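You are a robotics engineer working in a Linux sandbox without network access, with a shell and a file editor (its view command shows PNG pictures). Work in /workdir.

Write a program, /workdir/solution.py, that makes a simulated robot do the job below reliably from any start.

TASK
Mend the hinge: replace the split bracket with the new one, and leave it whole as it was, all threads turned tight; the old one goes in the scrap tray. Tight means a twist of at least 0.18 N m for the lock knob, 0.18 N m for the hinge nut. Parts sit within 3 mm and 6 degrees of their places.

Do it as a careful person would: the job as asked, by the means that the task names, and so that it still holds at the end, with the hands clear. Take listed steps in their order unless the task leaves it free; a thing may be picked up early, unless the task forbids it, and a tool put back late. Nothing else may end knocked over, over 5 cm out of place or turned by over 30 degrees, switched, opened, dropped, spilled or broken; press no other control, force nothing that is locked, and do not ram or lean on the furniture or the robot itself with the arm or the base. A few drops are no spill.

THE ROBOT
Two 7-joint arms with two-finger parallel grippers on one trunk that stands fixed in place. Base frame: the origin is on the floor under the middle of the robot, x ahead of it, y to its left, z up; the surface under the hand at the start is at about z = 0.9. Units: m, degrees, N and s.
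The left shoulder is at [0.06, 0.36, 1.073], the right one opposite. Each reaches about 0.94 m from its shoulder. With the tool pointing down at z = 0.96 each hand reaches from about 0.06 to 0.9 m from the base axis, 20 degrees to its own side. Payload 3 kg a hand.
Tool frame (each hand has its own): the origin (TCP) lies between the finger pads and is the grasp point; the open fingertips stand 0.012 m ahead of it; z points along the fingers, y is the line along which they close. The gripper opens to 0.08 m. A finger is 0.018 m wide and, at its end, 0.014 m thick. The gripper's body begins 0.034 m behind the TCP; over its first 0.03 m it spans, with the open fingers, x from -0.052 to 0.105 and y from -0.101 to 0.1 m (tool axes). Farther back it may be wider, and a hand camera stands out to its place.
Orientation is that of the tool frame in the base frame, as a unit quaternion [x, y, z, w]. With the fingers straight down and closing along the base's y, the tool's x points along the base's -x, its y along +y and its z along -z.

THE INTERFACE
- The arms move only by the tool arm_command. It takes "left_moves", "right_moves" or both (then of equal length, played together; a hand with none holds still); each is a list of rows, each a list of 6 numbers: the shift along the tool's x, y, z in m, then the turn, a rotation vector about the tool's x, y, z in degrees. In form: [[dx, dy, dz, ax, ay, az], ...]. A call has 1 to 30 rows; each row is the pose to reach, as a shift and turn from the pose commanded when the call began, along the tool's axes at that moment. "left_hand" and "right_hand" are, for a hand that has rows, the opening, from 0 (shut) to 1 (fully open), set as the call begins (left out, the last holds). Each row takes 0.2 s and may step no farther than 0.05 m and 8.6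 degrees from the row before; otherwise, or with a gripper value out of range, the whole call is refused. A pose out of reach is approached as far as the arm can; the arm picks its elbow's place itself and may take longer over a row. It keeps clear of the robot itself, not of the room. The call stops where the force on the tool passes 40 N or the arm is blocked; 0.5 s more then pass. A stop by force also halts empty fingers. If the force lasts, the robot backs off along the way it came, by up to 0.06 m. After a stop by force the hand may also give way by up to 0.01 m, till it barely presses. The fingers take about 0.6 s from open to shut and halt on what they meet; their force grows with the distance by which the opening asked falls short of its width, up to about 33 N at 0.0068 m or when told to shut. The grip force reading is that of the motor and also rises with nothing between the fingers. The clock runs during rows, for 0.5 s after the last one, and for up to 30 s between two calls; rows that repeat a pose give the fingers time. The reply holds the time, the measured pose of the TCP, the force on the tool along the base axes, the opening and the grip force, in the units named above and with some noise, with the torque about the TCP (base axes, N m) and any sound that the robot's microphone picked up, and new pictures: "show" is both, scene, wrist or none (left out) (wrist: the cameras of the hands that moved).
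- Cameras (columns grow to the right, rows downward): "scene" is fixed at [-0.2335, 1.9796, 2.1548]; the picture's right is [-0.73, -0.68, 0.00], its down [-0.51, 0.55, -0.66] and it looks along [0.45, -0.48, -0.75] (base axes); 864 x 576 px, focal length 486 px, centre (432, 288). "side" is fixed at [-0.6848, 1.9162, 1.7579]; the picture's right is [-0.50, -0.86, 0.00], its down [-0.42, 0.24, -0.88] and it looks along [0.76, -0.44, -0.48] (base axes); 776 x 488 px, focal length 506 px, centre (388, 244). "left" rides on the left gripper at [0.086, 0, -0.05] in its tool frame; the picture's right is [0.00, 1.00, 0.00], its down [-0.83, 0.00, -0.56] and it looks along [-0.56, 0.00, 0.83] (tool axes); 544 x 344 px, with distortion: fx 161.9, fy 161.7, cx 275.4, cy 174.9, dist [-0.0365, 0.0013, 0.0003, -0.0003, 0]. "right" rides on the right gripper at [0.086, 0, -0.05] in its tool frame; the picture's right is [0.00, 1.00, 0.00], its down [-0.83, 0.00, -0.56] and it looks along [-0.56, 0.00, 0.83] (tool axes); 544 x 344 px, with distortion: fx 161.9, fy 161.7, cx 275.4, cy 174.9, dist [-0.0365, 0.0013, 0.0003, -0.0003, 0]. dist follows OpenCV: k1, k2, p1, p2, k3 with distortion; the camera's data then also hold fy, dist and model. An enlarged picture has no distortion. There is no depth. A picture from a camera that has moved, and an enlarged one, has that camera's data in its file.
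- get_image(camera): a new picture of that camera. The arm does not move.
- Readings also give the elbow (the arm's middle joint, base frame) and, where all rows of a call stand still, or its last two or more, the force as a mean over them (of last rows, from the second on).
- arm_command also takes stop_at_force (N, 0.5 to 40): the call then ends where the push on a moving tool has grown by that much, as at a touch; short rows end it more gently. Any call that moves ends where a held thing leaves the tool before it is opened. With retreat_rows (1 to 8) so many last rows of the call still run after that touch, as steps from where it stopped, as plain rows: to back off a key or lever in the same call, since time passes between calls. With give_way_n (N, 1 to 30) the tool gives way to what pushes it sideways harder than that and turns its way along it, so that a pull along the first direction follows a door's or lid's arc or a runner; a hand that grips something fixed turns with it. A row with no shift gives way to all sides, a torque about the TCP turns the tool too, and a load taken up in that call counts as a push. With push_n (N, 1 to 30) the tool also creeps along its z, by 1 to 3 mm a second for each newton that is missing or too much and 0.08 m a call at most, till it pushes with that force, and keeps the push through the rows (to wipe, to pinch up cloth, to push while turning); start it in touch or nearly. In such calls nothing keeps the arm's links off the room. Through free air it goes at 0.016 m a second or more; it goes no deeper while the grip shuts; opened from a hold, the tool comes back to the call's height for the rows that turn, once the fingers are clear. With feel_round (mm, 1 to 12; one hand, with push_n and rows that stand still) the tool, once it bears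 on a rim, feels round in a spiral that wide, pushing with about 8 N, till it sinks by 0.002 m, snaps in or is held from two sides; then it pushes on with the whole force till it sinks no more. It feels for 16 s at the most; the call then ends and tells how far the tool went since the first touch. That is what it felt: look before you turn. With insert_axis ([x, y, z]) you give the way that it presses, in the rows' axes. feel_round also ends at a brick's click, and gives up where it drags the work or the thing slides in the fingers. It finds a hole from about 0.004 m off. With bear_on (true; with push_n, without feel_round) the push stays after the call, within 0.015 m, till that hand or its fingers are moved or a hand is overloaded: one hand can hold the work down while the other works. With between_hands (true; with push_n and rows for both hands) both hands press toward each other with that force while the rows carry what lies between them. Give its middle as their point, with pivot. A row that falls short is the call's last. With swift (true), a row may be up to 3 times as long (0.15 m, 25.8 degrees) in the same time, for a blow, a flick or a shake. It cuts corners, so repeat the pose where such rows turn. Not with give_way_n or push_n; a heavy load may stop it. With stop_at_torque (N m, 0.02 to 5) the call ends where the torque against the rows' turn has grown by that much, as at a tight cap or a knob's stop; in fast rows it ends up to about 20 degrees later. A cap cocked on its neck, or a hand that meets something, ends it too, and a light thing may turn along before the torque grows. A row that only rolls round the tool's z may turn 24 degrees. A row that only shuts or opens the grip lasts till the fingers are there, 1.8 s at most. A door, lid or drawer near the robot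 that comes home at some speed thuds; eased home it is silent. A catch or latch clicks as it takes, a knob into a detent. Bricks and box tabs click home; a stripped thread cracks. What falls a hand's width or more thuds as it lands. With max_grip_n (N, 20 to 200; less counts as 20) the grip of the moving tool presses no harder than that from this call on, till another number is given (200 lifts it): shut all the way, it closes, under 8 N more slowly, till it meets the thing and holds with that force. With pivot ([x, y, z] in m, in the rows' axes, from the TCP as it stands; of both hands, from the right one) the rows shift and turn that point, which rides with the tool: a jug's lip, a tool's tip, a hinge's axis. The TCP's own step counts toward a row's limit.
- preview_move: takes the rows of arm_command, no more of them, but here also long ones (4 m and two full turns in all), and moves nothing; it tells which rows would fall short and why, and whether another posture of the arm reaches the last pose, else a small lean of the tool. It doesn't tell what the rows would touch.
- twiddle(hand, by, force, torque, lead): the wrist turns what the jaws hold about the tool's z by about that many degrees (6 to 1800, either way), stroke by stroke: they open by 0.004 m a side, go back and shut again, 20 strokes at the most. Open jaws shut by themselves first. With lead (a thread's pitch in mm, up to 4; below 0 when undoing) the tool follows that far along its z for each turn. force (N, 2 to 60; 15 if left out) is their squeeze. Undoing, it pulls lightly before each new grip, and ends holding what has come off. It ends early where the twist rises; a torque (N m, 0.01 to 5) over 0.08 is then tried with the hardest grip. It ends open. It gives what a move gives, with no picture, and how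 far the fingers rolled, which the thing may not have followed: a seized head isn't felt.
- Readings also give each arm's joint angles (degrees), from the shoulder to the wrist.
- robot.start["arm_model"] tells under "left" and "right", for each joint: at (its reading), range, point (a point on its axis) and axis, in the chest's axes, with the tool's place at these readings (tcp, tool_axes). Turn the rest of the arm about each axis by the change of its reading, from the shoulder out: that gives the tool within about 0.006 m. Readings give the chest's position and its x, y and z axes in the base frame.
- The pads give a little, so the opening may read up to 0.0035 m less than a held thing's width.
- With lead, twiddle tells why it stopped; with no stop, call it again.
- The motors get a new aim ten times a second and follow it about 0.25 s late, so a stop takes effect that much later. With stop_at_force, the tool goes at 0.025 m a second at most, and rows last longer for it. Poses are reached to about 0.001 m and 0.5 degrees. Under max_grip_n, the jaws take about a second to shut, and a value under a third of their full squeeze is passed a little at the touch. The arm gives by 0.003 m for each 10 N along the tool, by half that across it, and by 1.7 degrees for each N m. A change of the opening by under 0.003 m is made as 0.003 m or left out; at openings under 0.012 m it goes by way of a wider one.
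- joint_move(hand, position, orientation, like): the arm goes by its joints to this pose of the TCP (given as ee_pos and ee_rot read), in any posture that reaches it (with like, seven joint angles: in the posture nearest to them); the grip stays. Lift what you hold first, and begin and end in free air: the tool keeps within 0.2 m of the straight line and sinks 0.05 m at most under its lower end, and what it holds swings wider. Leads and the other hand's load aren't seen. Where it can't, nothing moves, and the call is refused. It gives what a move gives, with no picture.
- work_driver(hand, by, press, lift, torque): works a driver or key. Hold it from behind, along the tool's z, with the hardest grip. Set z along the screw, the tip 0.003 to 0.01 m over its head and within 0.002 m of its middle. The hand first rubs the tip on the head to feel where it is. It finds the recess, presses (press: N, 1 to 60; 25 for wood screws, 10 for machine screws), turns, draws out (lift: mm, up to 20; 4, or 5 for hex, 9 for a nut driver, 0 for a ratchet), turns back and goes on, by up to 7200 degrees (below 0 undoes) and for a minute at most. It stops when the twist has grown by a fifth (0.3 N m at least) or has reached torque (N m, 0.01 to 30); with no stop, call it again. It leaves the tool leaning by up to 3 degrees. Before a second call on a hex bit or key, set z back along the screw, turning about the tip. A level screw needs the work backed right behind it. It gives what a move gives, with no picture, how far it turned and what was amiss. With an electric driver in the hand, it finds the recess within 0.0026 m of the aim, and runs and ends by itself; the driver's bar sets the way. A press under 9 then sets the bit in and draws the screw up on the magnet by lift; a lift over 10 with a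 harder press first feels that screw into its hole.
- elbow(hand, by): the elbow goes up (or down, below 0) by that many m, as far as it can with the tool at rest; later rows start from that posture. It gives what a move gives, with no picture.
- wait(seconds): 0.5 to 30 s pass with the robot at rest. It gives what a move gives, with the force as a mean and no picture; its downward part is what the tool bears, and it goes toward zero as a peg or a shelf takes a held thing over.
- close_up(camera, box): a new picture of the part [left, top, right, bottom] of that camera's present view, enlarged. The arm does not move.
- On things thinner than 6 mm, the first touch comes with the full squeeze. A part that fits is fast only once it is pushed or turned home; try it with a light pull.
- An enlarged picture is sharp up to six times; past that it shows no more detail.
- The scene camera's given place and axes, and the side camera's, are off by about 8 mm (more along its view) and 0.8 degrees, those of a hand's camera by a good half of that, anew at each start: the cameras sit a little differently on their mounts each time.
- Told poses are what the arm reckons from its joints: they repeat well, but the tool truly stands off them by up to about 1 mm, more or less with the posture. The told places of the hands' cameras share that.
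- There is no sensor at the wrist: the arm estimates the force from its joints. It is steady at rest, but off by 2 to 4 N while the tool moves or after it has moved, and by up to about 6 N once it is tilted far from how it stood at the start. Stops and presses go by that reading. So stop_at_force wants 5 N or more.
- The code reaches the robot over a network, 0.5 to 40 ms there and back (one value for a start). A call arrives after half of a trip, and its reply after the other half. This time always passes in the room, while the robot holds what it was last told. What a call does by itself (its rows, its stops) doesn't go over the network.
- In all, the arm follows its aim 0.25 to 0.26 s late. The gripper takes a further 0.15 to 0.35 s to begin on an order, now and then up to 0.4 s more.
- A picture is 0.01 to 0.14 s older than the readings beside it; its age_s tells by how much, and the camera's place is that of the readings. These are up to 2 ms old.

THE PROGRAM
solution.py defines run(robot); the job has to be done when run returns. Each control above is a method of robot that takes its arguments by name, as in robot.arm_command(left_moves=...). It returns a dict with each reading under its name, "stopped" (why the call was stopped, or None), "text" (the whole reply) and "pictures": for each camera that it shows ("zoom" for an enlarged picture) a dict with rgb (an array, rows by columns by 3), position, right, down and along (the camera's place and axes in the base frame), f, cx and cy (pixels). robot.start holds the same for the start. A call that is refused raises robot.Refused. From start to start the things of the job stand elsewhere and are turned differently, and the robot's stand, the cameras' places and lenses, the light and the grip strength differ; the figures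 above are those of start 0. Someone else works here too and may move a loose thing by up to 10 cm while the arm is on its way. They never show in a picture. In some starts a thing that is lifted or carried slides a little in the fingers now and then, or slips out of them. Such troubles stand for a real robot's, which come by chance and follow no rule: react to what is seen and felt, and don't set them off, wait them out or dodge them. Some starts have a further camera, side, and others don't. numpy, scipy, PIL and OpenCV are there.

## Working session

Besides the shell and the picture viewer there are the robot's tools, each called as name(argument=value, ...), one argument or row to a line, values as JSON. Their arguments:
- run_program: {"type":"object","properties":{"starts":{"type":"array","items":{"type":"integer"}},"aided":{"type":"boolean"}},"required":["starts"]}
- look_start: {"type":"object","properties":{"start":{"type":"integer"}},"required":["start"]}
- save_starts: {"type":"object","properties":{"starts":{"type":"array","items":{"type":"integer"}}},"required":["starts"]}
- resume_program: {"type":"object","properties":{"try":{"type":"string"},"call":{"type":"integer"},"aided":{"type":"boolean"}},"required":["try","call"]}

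Start 0 reads:
time_s: 0.0
left_ee_pos: [0.4847, 0.175, 1.2058]
left_ee_rot: [0.0, 1.0, 0.0, 0.0]
left_force: [0.0, 0.0, 0.0]
left_moment: [0.0, 0.0, 0.0]
left_grip_width: 0.0799
left_grip_force: 0.0
left_joint angles: [13.2, -17.9, 8.9, 117.8, 2.8, 79.9, 21.2]
left_elbow: [0.038, 0.3519, 1.399]
right_ee_pos: [0.5725, -0.2445, 1.2252]
right_ee_rot: [0.0, 1.0, 0.0, 0.0]
right_force: [0.0, 0.0, 0.0]
right_moment: [0.0, 0.0, 0.0]
right_grip_width: 0.0799
right_grip_force: 0.0
right_joint angles: [7.3, -6.5, 5.0, 103.4, 0.6, 83.1, 12.2]
right_elbow: [0.1039, -0.347, 1.3959]
chest position: [-0.0, 0.0001, 1.073]
chest axes: [[1.0, 0.0, 0.0], [0.0, 1.0, 0.0], [0.0, 0.0, 1.0]]
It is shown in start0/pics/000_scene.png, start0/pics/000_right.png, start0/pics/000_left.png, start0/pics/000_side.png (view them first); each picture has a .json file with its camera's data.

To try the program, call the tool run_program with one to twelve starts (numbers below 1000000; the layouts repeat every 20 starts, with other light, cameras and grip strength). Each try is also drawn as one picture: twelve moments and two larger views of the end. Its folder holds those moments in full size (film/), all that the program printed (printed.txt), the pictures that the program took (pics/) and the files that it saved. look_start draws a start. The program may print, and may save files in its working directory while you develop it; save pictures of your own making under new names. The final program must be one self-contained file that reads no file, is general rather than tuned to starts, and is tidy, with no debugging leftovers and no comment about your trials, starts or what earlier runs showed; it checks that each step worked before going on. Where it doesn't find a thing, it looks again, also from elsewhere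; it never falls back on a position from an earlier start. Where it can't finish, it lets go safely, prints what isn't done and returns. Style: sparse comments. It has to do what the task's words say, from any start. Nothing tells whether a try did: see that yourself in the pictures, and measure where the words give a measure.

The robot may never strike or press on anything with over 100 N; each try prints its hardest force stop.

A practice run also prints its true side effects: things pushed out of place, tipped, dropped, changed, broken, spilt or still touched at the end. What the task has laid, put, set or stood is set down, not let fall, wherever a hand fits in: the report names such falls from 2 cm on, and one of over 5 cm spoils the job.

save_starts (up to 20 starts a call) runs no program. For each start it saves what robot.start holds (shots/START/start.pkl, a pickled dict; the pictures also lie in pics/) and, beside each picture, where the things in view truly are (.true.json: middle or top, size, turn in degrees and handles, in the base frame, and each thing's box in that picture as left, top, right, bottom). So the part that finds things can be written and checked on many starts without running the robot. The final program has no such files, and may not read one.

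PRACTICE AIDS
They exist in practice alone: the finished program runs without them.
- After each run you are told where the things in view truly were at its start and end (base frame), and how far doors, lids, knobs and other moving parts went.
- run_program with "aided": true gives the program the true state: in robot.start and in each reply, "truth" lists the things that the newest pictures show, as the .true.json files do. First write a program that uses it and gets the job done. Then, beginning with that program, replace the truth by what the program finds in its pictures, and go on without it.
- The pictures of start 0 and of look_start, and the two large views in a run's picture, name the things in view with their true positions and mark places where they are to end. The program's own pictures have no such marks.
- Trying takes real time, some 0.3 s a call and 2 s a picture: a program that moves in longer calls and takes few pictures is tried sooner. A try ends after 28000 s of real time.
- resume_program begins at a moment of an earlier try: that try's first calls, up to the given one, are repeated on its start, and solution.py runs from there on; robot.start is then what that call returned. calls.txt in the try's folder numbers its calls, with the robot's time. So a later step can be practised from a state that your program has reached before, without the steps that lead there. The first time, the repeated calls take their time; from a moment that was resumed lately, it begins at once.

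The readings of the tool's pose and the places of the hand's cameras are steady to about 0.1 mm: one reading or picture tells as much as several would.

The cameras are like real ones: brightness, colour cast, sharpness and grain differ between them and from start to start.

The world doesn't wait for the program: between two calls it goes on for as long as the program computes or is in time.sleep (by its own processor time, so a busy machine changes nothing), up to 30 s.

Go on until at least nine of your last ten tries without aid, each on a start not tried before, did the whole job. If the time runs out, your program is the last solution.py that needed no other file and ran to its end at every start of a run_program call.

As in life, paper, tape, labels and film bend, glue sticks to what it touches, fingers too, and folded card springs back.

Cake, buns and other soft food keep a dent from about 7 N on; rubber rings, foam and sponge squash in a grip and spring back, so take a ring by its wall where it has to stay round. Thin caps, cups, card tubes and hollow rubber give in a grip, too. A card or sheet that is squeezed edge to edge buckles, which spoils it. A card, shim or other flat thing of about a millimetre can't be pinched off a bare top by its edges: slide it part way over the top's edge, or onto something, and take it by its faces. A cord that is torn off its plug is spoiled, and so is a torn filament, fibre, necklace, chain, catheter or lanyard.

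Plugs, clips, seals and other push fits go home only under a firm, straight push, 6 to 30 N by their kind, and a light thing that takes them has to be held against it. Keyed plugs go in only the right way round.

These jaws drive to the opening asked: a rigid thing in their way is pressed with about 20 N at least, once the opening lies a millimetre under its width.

```bash
cd /workdir; ls -laR . | head -60; for f in start0/pics/*.json; do echo $f; cat $f; echo; done; nproc; free -g; python3 -c "import cv2,scipy,numpy;print(cv2.__version__,scipy.__version__,numpy.__version__)"
```

```text
.:
total 16
drwxr-xr-x  4 agent agent 4096 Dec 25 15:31 .
drwxr-xr-x 22 root  root  4096 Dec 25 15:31 ..
drwxr-xr-x  2 agent agent 4096 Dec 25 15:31 pics
drwxr-xr-x  3 agent agent 4096 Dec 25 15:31 start0

./pics:
total 8
drwxr-xr-x 2 agent agent 4096 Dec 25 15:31 .
drwxr-xr-x 4 agent agent 4096 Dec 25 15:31 ..

./start0:
total 12
drwxr-xr-x 3 agent agent 4096 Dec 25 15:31 .
drwxr-xr-x 4 agent agent 4096 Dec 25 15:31 ..
drwxr-xr-x 2 agent agent 4096 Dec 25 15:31 pics

./start0/pics:
total 1772
drwxr-xr-x 2 agent agent   4096 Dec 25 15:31 .
drwxr-xr-x 3 agent agent   4096 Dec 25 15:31 ..
-rw-r--r-- 1 agent agent    275 Jan  1  1970 000_left.json
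-rw-r--r-- 1 agent agent 267118 Jan  1  1970 000_left.png
-rw-r--r-- 1 agent agent    273 Jan  1  1970 000_right.json
-rw-r--r-- 1 agent agent 246097 Jan  1  1970 000_right.png
-rw-r--r-- 1 agent agent    200 Jan  1  1970 000_scene.json
-rw-r--r-- 1 agent agent 723378 Jan  1  1970 000_scene.png
-rw-r--r-- 1 agent agent    199 Jan  1  1970 000_side.json
-rw-r--r-- 1 agent agent 542837 Jan  1  1970 000_side.png
start0/pics/000_left.json
{"position": [0.3989, 0.1752, 1.2561], "right": [-0.0014, 1.0, -0.0001], "down": [0.8268, 0.0013, 0.5624], "along": [0.5624, 0.0007, -0.8268], "f": 161.9, "cx": 275.4, "cy": 174.9, "fy": 161.7, "dist": [-0.0365, 0.0013, 0.0003, -0.0003, 0], "model": "radial", "age_s": 0.019}
start0/pics/000_right.json
{"position": [0.4864, -0.2441, 1.2758], "right": [-0.0013, 1.0, 0.0004], "down": [0.8264, 0.0008, 0.563], "along": [0.563, 0.0011, -0.8264], "f": 161.9, "cx": 275.4, "cy": 174.9, "fy": 161.7, "dist": [-0.0365, 0.0013, 0.0003, -0.0003, 0], "model": "radial", "age_s": 0.035}
start0/pics/000_scene.json
{"position": [-0.2335, 1.9796, 2.1548], "right": [-0.7306, -0.6828, 0.0], "down": [-0.5141, 0.5501, -0.6581], "along": [0.4494, -0.4808, -0.7529], "f": 485.6, "cx": 432.0, "cy": 288.0, "age_s": 0.031}
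start0/pics/000_side.json
{"position": [-0.6848, 1.9162, 1.7579], "right": [-0.5039, -0.8638, 0.0], "down": [-0.417, 0.2432, -0.8758], "along": [0.7565, -0.4413, -0.4827], "f": 505.8, "cx": 388.0, "cy": 244.0, "age_s": 0.042}
2
               total        used        free      shared  buff/cache   available
Mem:               3           0           3           0           0           3
Swap:              0           0           0
4.12.0 1.16.1 2.3.5
```

View /workdir/start0/pics/000_scene.png

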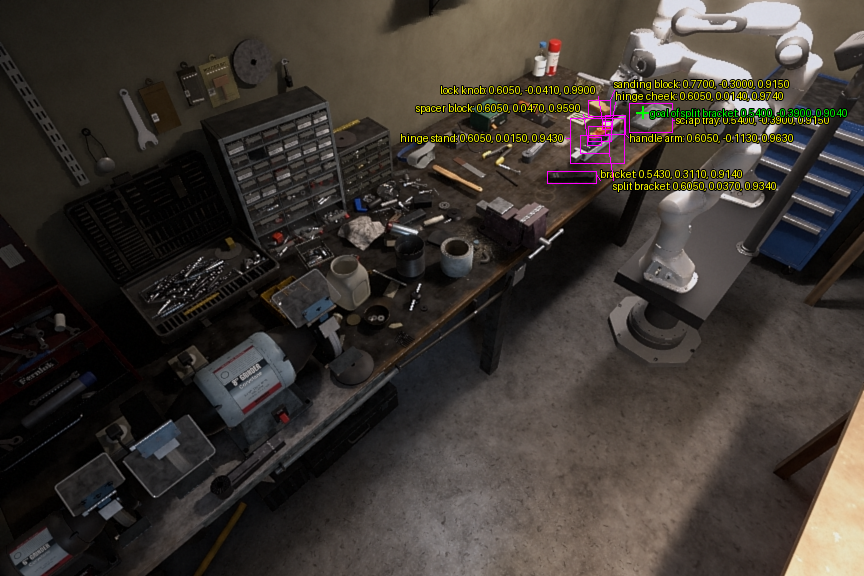

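View /workdir/start0/pics/000_right.png

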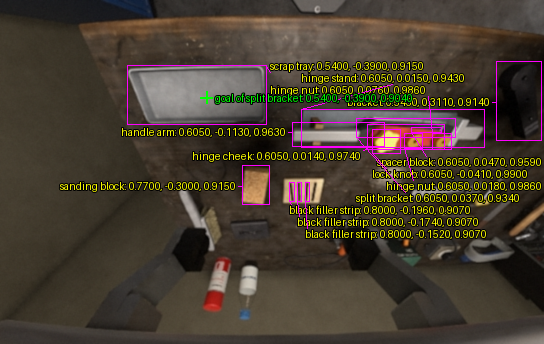

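View /workdir/start0/pics/000_left.png

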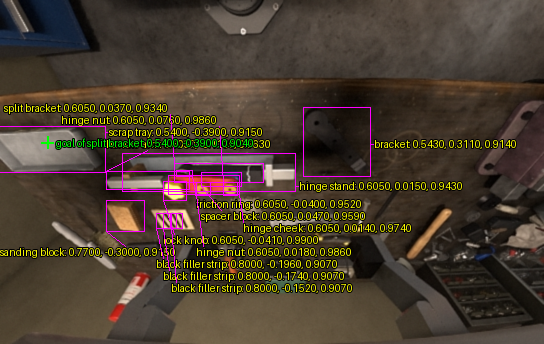

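View /workdir/start0/pics/000_side.png

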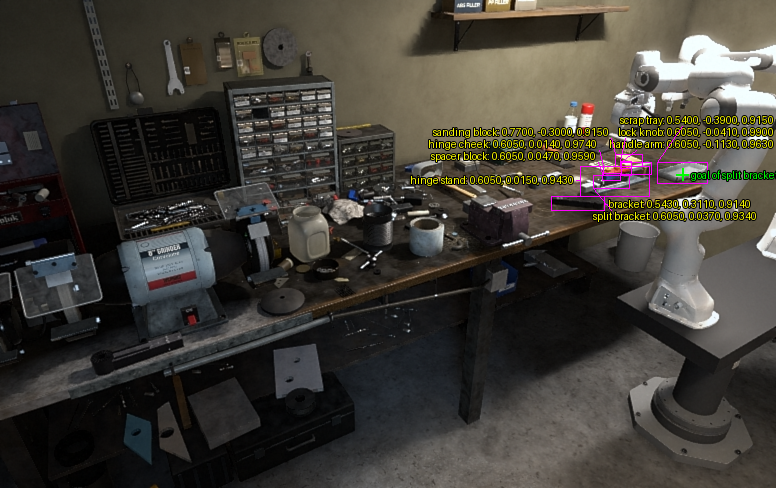

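save_starts(
  starts=[0,1,2,3,4,5,6,7,8,9,10,11,12,13,14,15,16,17,18,19],
)

```text
shots/0: start.pkl, pics/000_scene.true.json, pics/000_right.true.json, pics/000_left.true.json, pics/000_side.true.json
shots/1: start.pkl, pics/000_scene.true.json, pics/000_right.true.json, pics/000_left.true.json, pics/000_side.true.json
shots/2: start.pkl, pics/000_scene.true.json, pics/000_right.true.json, pics/000_left.true.json, pics/000_side.true.json
shots/3: start.pkl, pics/000_scene.true.json, pics/000_right.true.json, pics/000_left.true.json, pics/000_side.true.json
shots/4: start.pkl, pics/000_scene.true.json, pics/000_right.true.json, pics/000_left.true.json, pics/000_side.true.json
shots/5: start.pkl, pics/000_scene.true.json, pics/000_right.true.json, pics/000_left.true.json, pics/000_side.true.json
shots/6: start.pkl, pics/000_scene.true.json, pics/000_right.true.json, pics/000_left.true.json, pics/000_side.true.json
shots/7: start.pkl, pics/000_scene.true.json, pics/000_right.true.json, pics/000_left.true.json, pics/000_side.true.json
shots/8: start.pkl, pics/000_scene.true.json, pics/000_right.true.json, pics/000_left.true.json, pics/000_side.true.json
shots/9: start.pkl, pics/000_scene.true.json, pics/000_right.true.json, pics/000_left.true.json, pics/000_side.true.json
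shots/10: start.pkl, pics/000_scene.true.json, pics/000_right.true.json, pics/000_left.true.json, pics/000_side.true.json
shots/11: start.pkl, pics/000_scene.true.json, pics/000_right.true.json, pics/000_left.true.json, pics/000_side.true.json
shots/12: start.pkl, pics/000_scene.true.json, pics/000_right.true.json, pics/000_left.true.json, pics/000_side.true.json
shots/13: start.pkl, pics/000_scene.true.json, pics/000_right.true.json, pics/000_left.true.json, pics/000_side.true.json
shots/14: start.pkl, pics/000_scene.true.json, pics/000_right.true.json, pics/000_left.true.json, pics/000_side.true.json
shots/15: start.pkl, pics/000_scene.true.json, pics/000_right.true.json, pics/000_left.true.json, pics/000_side.true.json
shots/16: start.pkl, pics/000_scene.true.json, pics/000_right.true.json, pics/000_left.true.json, pics/000_side.true.json
shots/17: start.pkl, pics/000_scene.true.json, pics/000_right.true.json, pics/000_left.true.json, pics/000_side.true.json
shots/18: start.pkl, pics/000_scene.true.json, pics/000_right.true.json, pics/000_left.true.json, pics/000_side.true.json
shots/19: start.pkl, pics/000_scene.true.json, pics/000_right.true.json, pics/000_left.true.json, pics/000_side.true.json
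```

```bash
cd /workdir; ls shots/0 shots/0/pics; cat shots/0/pics/000_left.true.json; echo; python3 -c "
import pickle
d=pickle.load(open('shots/0/start.pkl','rb'))
for k,v in d.items():
    if k=='pictures':
        for c,p in v.items(): print(c,{a:(b.shape if a=='rgb' else b) for a,b in p.items()})
    else: print(k,v)
"
```

```text
shots/0:
pics
start.pkl

shots/0/pics:
000_left.json
000_left.png
000_left.true.json
000_right.json
000_right.png
000_right.true.json
000_scene.json
000_scene.png
000_scene.true.json
000_side.json
000_side.png
000_side.true.json
{"time_s": 0.0, "things": [{"name": "bracket", "centre": [0.543, 0.311, 0.914], "size": [0.202, 0.048, 0.028], "yaw": -132.0, "tilt": 0, "foot_top_z": [0.9, 0.928], "box": [303, 107, 370, 176]}, {"name": "friction ring", "centre": [0.605, -0.04, 0.952], "size": [0.044, 0.044, 0.008], "yaw": -90.0, "tilt": 0, "foot_top_z": [0.948, 0.956], "box": [176, 170, 192, 176]}, {"name": "spacer block", "centre": [0.605, 0.047, 0.959], "size": [0.086, 0.026, 0.022], "yaw": -90.0, "tilt": 0, "foot_top_z": [0.948, 0.97], "box": [201, 172, 241, 186]}, {"name": "handle arm", "centre": [0.605, -0.113, 0.963], "size": [0.193, 0.046, 0.02], "yaw": -90.0, "tilt": 0, "foot_top_z": [0.953, 0.973], "box": [106, 171, 189, 189]}, {"name": "hinge cheek", "centre": [0.605, 0.014, 0.974], "size": [0.154, 0.046, 0.008], "yaw": -90.0, "tilt": 0, "foot_top_z": [0.97, 0.978], "box": [168, 175, 239, 194]}, {"name": "lock knob", "centre": [0.605, -0.041, 0.99], "size": [0.041, 0.042, 0.023], "yaw": -90.0, "tilt": 0, "foot_top_z": [0.978, 1.001], "box": [163, 181, 186, 200]}, {"name": "hinge nut", "centre": [0.605, 0.018, 0.986], "size": [0.026, 0.026, 0.016], "yaw": -90.0, "tilt": 0, "foot_top_z": [0.978, 0.994], "box": [196, 182, 210, 195]}, {"name":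 "hinge nut", "centre": [0.605, 0.076, 0.986], "size": [0.026, 0.026, 0.016], "yaw": -90.0, "tilt": 0, "foot_top_z": [0.978, 0.994], "box": [223, 182, 237, 195]}, {"name": "split bracket", "centre": [0.605, 0.037, 0.934], "size": [0.202, 0.048, 0.028], "yaw": -90.0, "tilt": 0, "foot_top_z": [0.92, 0.948], "box": [174, 163, 263, 182]}, {"name": "hinge scrap", "top": [0.54, -0.39, 0.904], "size": [0.244, 0.094], "yaw": -90.0}, {"name": "hinge stand", "centre": [0.605, 0.015, 0.943], "size": [0.4, 0.072, 0.086], "yaw": -90.0, "tilt": 0, "foot_top_z": [0.9, 0.986], "box": [122, 153, 295, 191]}, {"name": "scrap tray", "centre": [0.54, -0.39, 0.915], "size": [0.25, 0.1, 0.03], "yaw": -90.0, "tilt": 0, "foot_top_z": [0.9, 0.93], "box": [-16, 126, 105, 172]}, {"name": "sanding block", "centre": [0.77, -0.3, 0.915], "size": [0.11, 0.062, 0.03], "yaw": -10.0, "tilt": 0, "foot_top_z": [0.9, 0.93], "box": [106, 200, 144, 231]}, {"name": "black filler strip", "centre": [0.8, -0.196, 0.907], "size": [0.07, 0.008, 0.003], "yaw": 9.0, "tilt": 0, "foot_top_z": [0.906, 0.909], "box": [156, 213, 170, 228]}, {"name": "black filler strip", "centre": [0.8, -0.174, 0.907], "size": [0.07, 0.008, 0.003], "yaw": 6.0, "tilt": 0, "foot_top_z": [0.906, 0.909], "box": [163, 213, 176, 228]}, {"name": "black filler strip", "centre": [0.8, -0.152, 0.907], "size": [0.07, 0.008, 0.003], "yaw": 3.0, "tilt": 0, "foot_top_z": [0.906, 0.909], "box": [171, 213, 182, 228]}]}
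stopped None
text time_s: 0.0
left_ee_pos: [0.4847, 0.175, 1.2058]
left_ee_rot: [0.0, 1.0, 0.0, 0.0]
left_force: [0.0, 0.0, 0.0]
left_moment: [0.0, 0.0, 0.0]
left_grip_width: 0.0799
left_grip_force: 0.0
left_joint angles: [13.2, -17.9, 8.9, 117.8, 2.8, 79.9, 21.2]
left_elbow: [0.038, 0.3519, 1.399]
right_ee_pos: [0.5725, -0.2445, 1.2252]
right_ee_rot: [0.0, 1.0, 0.0, 0.0]
right_force: [0.0, 0.0, 0.0]
right_moment: [0.0, 0.0, 0.0]
right_grip_width: 0.0799
right_grip_force: 0.0
right_joint angles: [7.3, -6.5, 5.0, 103.4, 0.6, 83.1, 12.2]
right_elbow: [0.1039, -0.347, 1.3959]
chest position: [-0.0, 0.0001, 1.073]
chest axes: [[1.0, 0.0, 0.0], [0.0, 1.0, 0.0], [0.0, 0.0, 1.0]]
time_s 0.0
left_ee_pos [0.4847, 0.175, 1.2058]
left_ee_rot [0.0, 1.0, 0.0, 0.0]
left_force [0.0, 0.0, 0.0]
left_moment [0.0, 0.0, 0.0]
left_grip_width 0.0799
left_grip_force 0.0
left_joint angles [13.2, -17.9, 8.9, 117.8, 2.8, 79.9, 21.2]
left_elbow [0.038, 0.3519, 1.399]
right_ee_pos [0.5725, -0.2445, 1.2252]
right_ee_rot [0.0, 1.0, 0.0, 0.0]
right_force [0.0, 0.0, 0.0]
right_moment [0.0, 0.0, 0.0]
right_grip_width 0.0799
right_grip_force 0.0
right_joint angles [7.3, -6.5, 5.0, 103.4, 0.6, 83.1, 12.2]
right_elbow [0.1039, -0.347, 1.3959]
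chest position [-0.0, 0.0001, 1.073]
chest axes [[1.0, 0.0, 0.0], [0.0, 1.0, 0.0], [0.0, 0.0, 1.0]]
scene {'position': array([-0.2335,  1.9796,  2.1548]), 'right': array([-0.7306, -0.6828,  0.    ]), 'down': array([-0.5141,  0.5501, -0.6581]), 'along': array([ 0.4494, -0.4808, -0.7529]), 'f': 485.6, 'cx': 432.0, 'cy': 288.0, 'age_s': 0.031, 'rgb': (576, 864, 3)}
right {'position': array([ 0.4864, -0.2441,  1.2758]), 'right': array([-1.3e-03,  1.0e+00,  4.0e-04]), 'down': array([8.264e-01, 8.000e-04, 5.630e-01]), 'along': array([ 0.563 ,  0.0011, -0.8264]), 'f': 161.9, 'cx': 275.4, 'cy': 174.9, 'fy': 161.7, 'dist': array([-0.0365,  0.0013,  0.0003, -0.0003,  0.    ]), 'model': 'radial', 'age_s': 0.035, 'rgb': (344, 544, 3)}
left {'position': array([0.3989, 0.1752, 1.2561]), 'right': array([-1.4e-03,  1.0e+00, -1.0e-04]), 'down': array([0.8268, 0.0013, 0.5624]), 'along': array([ 5.624e-01,  7.000e-04, -8.268e-01]), 'f': 161.9, 'cx': 275.4, 'cy': 174.9, 'fy': 161.7, 'dist': array([-0.0365,  0.0013,  0.0003, -0.0003,  0.    ]), 'model': 'radial', 'age_s': 0.019, 'rgb': (344, 544, 3)}
side {'position': array([-0.6848,  1.9162,  1.7579]), 'right': array([-0.5039, -0.8638,  0.    ]), 'down': array([-0.417 ,  0.2432, -0.8758]), 'along': array([ 0.7565, -0.4413, -0.4827]), 'f': 505.8, 'cx': 388.0, 'cy': 244.0, 'age_s': 0.042, 'rgb': (488, 776, 3)}
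arm_model {'left': {'at': [13.15, -17.9, 8.9, 117.77, 2.78, 79.94, 21.17], 'range': [[-164.0, 164.0], [-99.0, 99.0], [-164.0, 164.0], [6.0, 174.0], [-164.0, 164.0], [-33.0, 179.0], [-209.0, 119.0]], 'point': [[0.06, 0.36, 0.0], [0.06, 0.36, 0.0], [-0.0346, 0.3821, 0.3007], [0.0381, 0.352, 0.3258], [0.4027, 0.2068, 0.3398], [0.4027, 0.2068, 0.3398], [0.4848, 0.175, 0.2328]], 'axis': [[0.0, 0.0, -1.0], [0.2275, 0.9738, 0.0], [0.2993, -0.0699, -0.9516], [0.3681, 0.9286, 0.0475], [-0.9184, 0.3551, 0.1747], [0.3606, 0.9327, -0.0003], [0.0001, 0.0002, 1.0]], 'slides': [False, False, False, False, False, False, False], 'tcp': [0.4847, 0.175, 0.1328], 'tool_axes': [[-1.0, -0.0005, 0.0001], [-0.0005, 1.0, -0.0002], [-0.0001, -0.0002, -1.0]]}, 'right': {'at': [7.34, -6.53, 5.0, 103.42, 0.57, 83.05, 12.21], 'range': [[-164.0, 164.0], [-99.0, 99.0], [-164.0, 164.0], [6.0, 174.0], [-164.0, 164.0], [-33.0, 179.0], [-209.0, 119.0]], 'point': [[0.06, -0.36, 0.0], [0.06, -0.36, 0.0], [0.0243, -0.3646, 0.3139], [0.1044, -0.347, 0.3233], [0.4865, -0.2633, 0.359], [0.4865, -0.2633, 0.359], [0.5725, -0.2446, 0.2521]], 'axis': [[0.0, 0.0, 1.0], [-0.1277, 0.9918, 0.0], [-0.1128, -0.0145, 0.9935], [-0.2132, 0.977, -0.0099], [0.9702, 0.2105, -0.1203], [-0.212, 0.9773, 0.0], [0.0007, 0.0001, -1.0]], 'slides': [False, False, False, False, False, False, False], 'tcp': [0.5726, -0.2446, 0.1521], 'tool_axes': [[-1.0, -0.0005, -0.0007], [-0.0005, 1.0, 0.0001], [0.0007, 0.0001, -1.0]]}}
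```

```bash
cd /workdir; python3 -c "
import json,glob,pickle
for s in range(20):
    T={}
    for f in glob.glob(f'shots/{s}/pics/*.true.json'):
        for t in json.load(open(f))['things']:
            c=t.get('centre',t.get('top'))
            T[(t['name'],tuple(c))]=t
    d=pickle.load(open(f'shots/{s}/start.pkl','rb'))
    print('---',s,d['left_ee_pos'],d['right_ee_pos'],d['left_ee_rot'],d['chest position'],list(d['pictures']), d['pictures']['left']['f'])
    for k in sorted(T):
        t=T[k]
        if 'filler' in k[0] and 0: continue
        print('  ',k[0],k[1],t['size'],t['yaw'],t.get('foot_top_z'))
" > all.txt; head -130 all.txt; cut -d'(' -f1 all.txt | grep -v '^---' | sort | uniq -c
```

```text
--- 0 [0.4847, 0.175, 1.2058] [0.5725, -0.2445, 1.2252] [0.0, 1.0, 0.0, 0.0] [-0.0, 0.0001, 1.073] ['scene', 'right', 'left', 'side'] 161.9
   black filler strip (0.8, -0.196, 0.907) [0.07, 0.008, 0.003] 9.0 [0.906, 0.909]
   black filler strip (0.8, -0.174, 0.907) [0.07, 0.008, 0.003] 6.0 [0.906, 0.909]
   black filler strip (0.8, -0.152, 0.907) [0.07, 0.008, 0.003] 3.0 [0.906, 0.909]
   bracket (0.543, 0.311, 0.914) [0.202, 0.048, 0.028] -132.0 [0.9, 0.928]
   friction ring (0.605, -0.04, 0.952) [0.044, 0.044, 0.008] -90.0 [0.948, 0.956]
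   handle arm (0.605, -0.113, 0.963) [0.193, 0.046, 0.02] -90.0 [0.953, 0.973]
   hinge cheek (0.605, 0.014, 0.974) [0.154, 0.046, 0.008] -90.0 [0.97, 0.978]
   hinge nut (0.605, 0.018, 0.986) [0.026, 0.026, 0.016] -90.0 [0.978, 0.994]
   hinge nut (0.605, 0.076, 0.986) [0.026, 0.026, 0.016] -90.0 [0.978, 0.994]
   hinge scrap (0.54, -0.39, 0.904) [0.244, 0.094] -90.0 None
   hinge stand (0.605, 0.015, 0.943) [0.4, 0.072, 0.086] -90.0 [0.9, 0.986]
   lock knob (0.605, -0.041, 0.99) [0.041, 0.042, 0.023] -90.0 [0.978, 1.001]
   sanding block (0.77, -0.3, 0.915) [0.11, 0.062, 0.03] -10.0 [0.9, 0.93]
   scrap tray (0.54, -0.39, 0.915) [0.25, 0.1, 0.03] -90.0 [0.9, 0.93]
   spacer block (0.605, 0.047, 0.959) [0.086, 0.026, 0.022] -90.0 [0.948, 0.97]
   split bracket (0.605, 0.037, 0.934) [0.202, 0.048, 0.028] -90.0 [0.92, 0.948]
--- 1 [0.5386, 0.2719, 1.2073] [0.6267, -0.2672, 1.2587] [0.0, 1.0, 0.0, 0.0] [-0.0001, 0.0, 1.0729] ['scene', 'right', 'left', 'side'] 161.9
   black filler strip (0.8, -0.196, 0.907) [0.07, 0.008, 0.003] 9.0 [0.906, 0.909]
   black filler strip (0.8, -0.174, 0.907) [0.07, 0.008, 0.003] 6.0 [0.906, 0.909]
   bracket (0.522, 0.402, 0.914) [0.202, 0.048, 0.028] 26.0 [0.9, 0.928]
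   cracked cart bracket (0.78, 0.251, 0.919) [0.202, 0.048, 0.038] -82.0 [0.9, 0.938]
   friction ring (0.605, -0.04, 0.952) [0.044, 0.044, 0.008] -90.0 [0.948, 0.956]
   handle arm (0.605, -0.114, 0.963) [0.193, 0.046, 0.02] -90.0 [0.953, 0.973]
   hinge cheek (0.605, 0.014, 0.974) [0.154, 0.046, 0.008] -90.0 [0.97, 0.978]
   hinge nut (0.605, 0.018, 0.986) [0.026, 0.026, 0.016] -90.0 [0.978, 0.994]
   hinge nut (0.605, 0.076, 0.986) [0.026, 0.026, 0.016] -90.0 [0.978, 0.994]
   hinge scrap (0.54, -0.39, 0.904) [0.244, 0.094] -90.0 None
   hinge stand (0.605, 0.015, 0.943) [0.4, 0.072, 0.086] -90.0 [0.9, 0.986]
   lock knob (0.605, -0.042, 0.99) [0.041, 0.042, 0.023] -90.0 [0.978, 1.001]
   sanding block (0.77, -0.3, 0.915) [0.11, 0.062, 0.03] -10.0 [0.9, 0.93]
   scrap tray (0.54, -0.39, 0.915) [0.25, 0.1, 0.03] -90.0 [0.9, 0.93]
   spacer block (0.605, 0.047, 0.959) [0.086, 0.026, 0.022] -90.0 [0.948, 0.97]
   split bracket (0.605, 0.037, 0.934) [0.202, 0.048, 0.028] -90.0 [0.92, 0.948]
--- 2 [0.6221, 0.212, 1.1893] [0.485, -0.2675, 1.2632] [-0.001, 1.0, 0.0, 0.0] [-0.0, 0.0, 1.073] ['scene', 'right', 'left', 'side'] 161.9
   bracket (0.498, 0.278, 0.914) [0.202, 0.048, 0.028] 100.0 [0.9, 0.928]
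   burred long bolt (0.78, 0.39, 0.906) [0.11, 0.018, 0.016] 5.0 [0.896, 0.916]
   centre punch (0.748, 0.45, 0.906) [0.136, 0.012, 0.012] -10.0 [0.899, 0.912]
   cracked cart bracket (0.78, 0.201, 0.919) [0.202, 0.048, 0.038] -82.0 [0.9, 0.938]
   friction ring (0.605, -0.09, 0.952) [0.044, 0.044, 0.008] -90.0 [0.948, 0.956]
   handle arm (0.605, -0.163, 0.963) [0.193, 0.046, 0.02] -90.0 [0.953, 0.973]
   hinge cheek (0.605, -0.036, 0.974) [0.154, 0.046, 0.008] -90.0 [0.97, 0.978]
   hinge nut (0.605, -0.032, 0.986) [0.026, 0.026, 0.016] -90.0 [0.978, 0.994]
   hinge nut (0.605, 0.026, 0.986) [0.026, 0.026, 0.016] -90.0 [0.978, 0.994]
   hinge scrap (0.54, -0.44, 0.904) [0.244, 0.094] -90.0 None
   hinge stand (0.605, -0.035, 0.943) [0.4, 0.072, 0.086] -90.0 [0.9, 0.986]
   lock knob (0.605, -0.091, 0.99) [0.041, 0.042, 0.023] -90.0 [0.978, 1.001]
   scrap tray (0.54, -0.44, 0.915) [0.25, 0.1, 0.03] -90.0 [0.9, 0.93]
   spacer block (0.605, -0.003, 0.959) [0.086, 0.026, 0.022] -90.0 [0.948, 0.97]
   split bracket (0.605, -0.013, 0.934) [0.202, 0.048, 0.028] -90.0 [0.92, 0.948]
   spring clamp (0.902, 0.329, 0.912) [0.152, 0.043, 0.023] -90.0 [0.899, 0.926]
--- 3 [0.4262, 0.306, 1.2786] [0.4926, -0.1566, 1.194] [0.0, 1.0, 0.0, 0.0] [0.0, -0.0001, 1.0731] ['scene', 'right', 'left', 'side'] 161.9
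   black filler strip (0.65, -0.146, 0.907) [0.07, 0.008, 0.003] 9.0 [0.906, 0.909]
   black filler strip (0.65, -0.124, 0.907) [0.07, 0.008, 0.003] 6.0 [0.906, 0.909]
   black filler strip (0.65, -0.102, 0.907) [0.07, 0.008, 0.003] 3.0 [0.906, 0.909]
   black filler strip (0.65, -0.08, 0.907) [0.07, 0.008, 0.003] 0.0 [0.906, 0.909]
   bracket (0.36, 0.39, 0.914) [0.202, 0.048, 0.028] 136.0 [0.9, 0.928]
   handle arm (0.455, -0.064, 0.963) [0.193, 0.046, 0.02] -90.0 [0.953, 0.973]
   hinge cheek (0.455, 0.064, 0.974) [0.154, 0.046, 0.008] -90.0 [0.97, 0.978]
   hinge nut (0.455, 0.068, 0.986) [0.026, 0.026, 0.016] -90.0 [0.978, 0.994]
   hinge nut (0.455, 0.126, 0.986) [0.026, 0.026, 0.016] -90.0 [0.978, 0.994]
   hinge scrap (0.39, -0.34, 0.904) [0.244, 0.094] -90.0 None
   lock knob (0.455, 0.008, 0.99) [0.041, 0.042, 0.023] -90.0 [0.978, 1.001]
   pale plywood board (0.65, -0.113, 0.903) [0.11, 0.09, 0.006] -90.0 [0.9, 0.906]
   sanding block (0.62, -0.25, 0.915) [0.11, 0.062, 0.03] -10.0 [0.9, 0.93]
   scrap tray (0.39, -0.34, 0.915) [0.25, 0.1, 0.03] -90.0 [0.9, 0.93]
   spacer block (0.455, 0.097, 0.959) [0.086, 0.026, 0.022] -90.0 [0.948, 0.97]
   split bracket (0.455, 0.087, 0.934) [0.202, 0.048, 0.028] -90.0 [0.92, 0.948]
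--- 4 [0.5943, 0.2033, 1.2358] [0.5356, -0.2131, 1.1801] [0.0, 1.0, 0.0, 0.0] [-0.0, 0.0, 1.0729] ['scene', 'right', 'left', 'side'] 161.9
   black filler strip (0.7, -0.196, 0.907) [0.07, 0.008, 0.003] 9.0 [0.906, 0.909]
   black filler strip (0.7, -0.174, 0.907) [0.07, 0.008, 0.003] 6.0 [0.906, 0.909]
   black filler strip (0.7, -0.152, 0.907) [0.07, 0.008, 0.003] 3.0 [0.906, 0.909]
   black filler strip (0.7, -0.13, 0.907) [0.07, 0.008, 0.003] 0.0 [0.906, 0.909]
   bracket (0.565, 0.256, 0.914) [0.202, 0.048, 0.028] 103.0 [0.9, 0.928]
   cracked cart bracket (0.68, 0.251, 0.919) [0.202, 0.048, 0.038] -82.0 [0.9, 0.938]
   handle arm (0.505, -0.114, 0.963) [0.193, 0.046, 0.02] -90.0 [0.953, 0.973]
   hinge cheek (0.505, 0.014, 0.974) [0.154, 0.046, 0.008] -90.0 [0.97, 0.978]
   hinge nut (0.505, 0.018, 0.986) [0.026, 0.026, 0.016] -90.0 [0.978, 0.994]
   hinge nut (0.505, 0.076, 0.986) [0.026, 0.026, 0.016] -90.0 [0.978, 0.994]
   hinge scrap (0.44, -0.39, 0.904) [0.244, 0.094] -90.0 None
   lock knob (0.505, -0.042, 0.99) [0.041, 0.042, 0.023] -90.0 [0.978, 1.001]
   pale plywood board (0.7, -0.163, 0.903) [0.11, 0.09, 0.006] -90.0 [0.9, 0.906]
   sanding block (0.67, -0.3, 0.915) [0.11, 0.062, 0.03] -10.0 [0.9, 0.93]
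   spacer block (0.505, 0.047, 0.959) [0.086, 0.026, 0.022] -90.0 [0.948, 0.97]
   split bracket (0.505, 0.037, 0.934) [0.202, 0.048, 0.028] -90.0 [0.92, 0.948]
--- 5 [0.5158, 0.0784, 1.233] [0.542, -0.2989, 1.2553] [0.001, 1.0, 0.0, -0.001] [-0.0, 0.0001, 1.0729] ['scene', 'right', 'left', 'side'] 161.9
   black filler strip (0.8, -0.246, 0.907) [0.07, 0.008, 0.003] 9.0 [0.906, 0.909]
   black filler strip (0.8, -0.224, 0.907) [0.07, 0.008, 0.003] 6.0 [0.906, 0.909]
   black filler strip (0.8, -0.202, 0.907) [0.07, 0.008, 0.003] 3.0 [0.906, 0.909]
   bracket (0.681, -0.117, 0.914) [0.202, 0.048, 0.028] 83.0 [0.9, 0.928]
   cracked cart bracket (0.78, 0.201, 0.919) [0.202, 0.048, 0.038] -82.0 [0.9, 0.938]
   handle arm (0.605, -0.164, 0.963) [0.193, 0.046, 0.02] -90.0 [0.953, 0.973]
   hinge cheek (0.605, -0.036, 0.974) [0.154, 0.046, 0.008] -90.0 [0.97, 0.978]
   hinge nut (0.605, -0.032, 0.986) [0.026, 0.026, 0.016] -90.0 [0.978, 0.994]
   hinge nut (0.605, 0.026, 0.986) [0.026, 0.026, 0.016] -90.0 [0.978, 0.994]
   hinge scrap (0.54, -0.44, 0.904) [0.244, 0.094] -90.0 None
   hinge stand (0.605, -0.035, 0.943) [0.4, 0.072, 0.086] -90.0 [0.9, 0.986]
   lock knob (0.605, -0.092, 0.99) [0.041, 0.042, 0.023] -90.0 [0.978, 1.001]
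   sanding block (0.77, -0.35, 0.915) [0.11, 0.062, 0.03] -10.0 [0.9, 0.93]
   scrap tray (0.54, -0.44, 0.915) [0.25, 0.1, 0.03] -90.0 [0.9, 0.93]
   spacer block (0.605, -0.003, 0.959) [0.086, 0.026, 0.022] -90.0 [0.948, 0.97]
   split bracket (0.605, -0.013, 0.934) [0.202, 0.048, 0.028] -90.0 [0.92, 0.948]
--- 6 [0.5305, 0.278, 1.2214] [0.4801, -0.185, 1.1825] [0.0, 1.0, 0.0, 0.0] [0.0001, 0.0, 1.0729] ['scene', 'right', 'left', 'side'] 161.9
   black filler strip (0.75, -0.196, 0.907) [0.07, 0.008, 0.003] 9.0 [0.906, 0.909]
   black filler strip (0.75, -0.174, 0.907) [0.07, 0.008, 0.003] 6.0 [0.906, 0.909]
   black filler strip (0.75, -0.152, 0.907) [0.07, 0.008, 0.003] 3.0 [0.906, 0.909]
   bracket (0.572, 0.289, 0.914) [0.202, 0.048, 0.028] -144.0 [0.9, 0.928]
   cracked cart bracket (0.73, 0.251, 0.919) [0.202, 0.048, 0.038] -82.0 [0.9, 0.938]
   handle arm (0.555, -0.114, 0.963) [0.193, 0.046, 0.02] -90.0 [0.953, 0.973]
   hinge cheek (0.555, 0.014, 0.974) [0.154, 0.046, 0.008] -90.0 [0.97, 0.978]
   hinge nut (0.555, 0.018, 0.986) [0.026, 0.026, 0.016] -90.0 [0.978, 0.994]
   hinge nut (0.555, 0.076, 0.986) [0.026, 0.026, 0.016] -90.0 [0.978, 0.994]
   hinge scrap (0.49, -0.39, 0.904) [0.244, 0.094] -90.0 None
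   hinge stand (0.555, 0.015, 0.943) [0.4, 0.072, 0.086] -90.0 [0.9, 0.986]
   lock knob (0.555, -0.042, 0.99) [0.041, 0.042, 0.023] -90.0 [0.978, 1.001]
   sanding block (0.72, -0.3, 0.915) [0.11, 0.062, 0.03] -10.0 [0.9, 0.93]
   scrap tray (0.49, -0.39, 0.915) [0.25, 0.1, 0.03] -90.0 [0.9, 0.93]
   spacer block (0.555, 0.047, 0.959) [0.086, 0.026, 0.022] -90.0 [0.948, 0.97]
   split bracket (0.555, 0.037, 0.934) [0.202, 0.048, 0.028] -90.0 [0.92, 0.948]
--- 7 [0.5309, 0.3057, 1.1702] [0.6645, -0.1428, 1.1828] [-0.001, 1.0, -0.002, 0.0] [-0.0001, -0.0, 1.0729] ['scene', 'right', 'left', 'side'] 161.9
   black filler strip (0.7, -0.146, 0.907) [0.07, 0.008, 0.003] 9.0 [0.906, 0.909]
   black filler strip (0.7, -0.124, 0.907) [0.07, 0.008, 0.003] 6.0 [0.906, 0.909]
   black filler strip (0.7, -0.102, 0.907) [0.07, 0.008, 0.003] 3.0 [0.906, 0.909]
   black filler strip (0.7, -0.08, 0.907) [0.07, 0.008, 0.003] 0.0 [0.906, 0.909]
   bracket (0.399, 0.338, 0.914) [0.202, 0.048, 0.028] -88.0 [0.9, 0.928]
   cracked cart bracket (0.68, 0.301, 0.919) [0.202, 0.048, 0.038] -82.0 [0.9, 0.938]
   handle arm (0.505, -0.064, 0.963) [0.193, 0.046, 0.02] -90.0 [0.953, 0.973]
   hinge cheek (0.505, 0.064, 0.974) [0.154, 0.046, 0.008] -90.0 [0.97, 0.978]
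   hinge nut (0.505, 0.068, 0.986) [0.026, 0.026, 0.016] -90.0 [0.978, 0.994]
   hinge nut (0.505, 0.126, 0.986) [0.026, 0.026, 0.016] -90.0 [0.978, 0.994]
     48    black filler strip 
     20    bracket 
      4    burred long bolt 
      3    centre punch 
     14    cracked cart bracket 
     11    friction ring 
     20    handle arm 
     20    hinge cheek 
     40    hinge nut 
     19    hinge scrap 
     16    hinge stand 
     20    lock knob 
      6    pale plywood board 
     17    sanding block 
     14    scrap tray 
     20    spacer block 
     20    split bracket 
      2    spring clamp 
```

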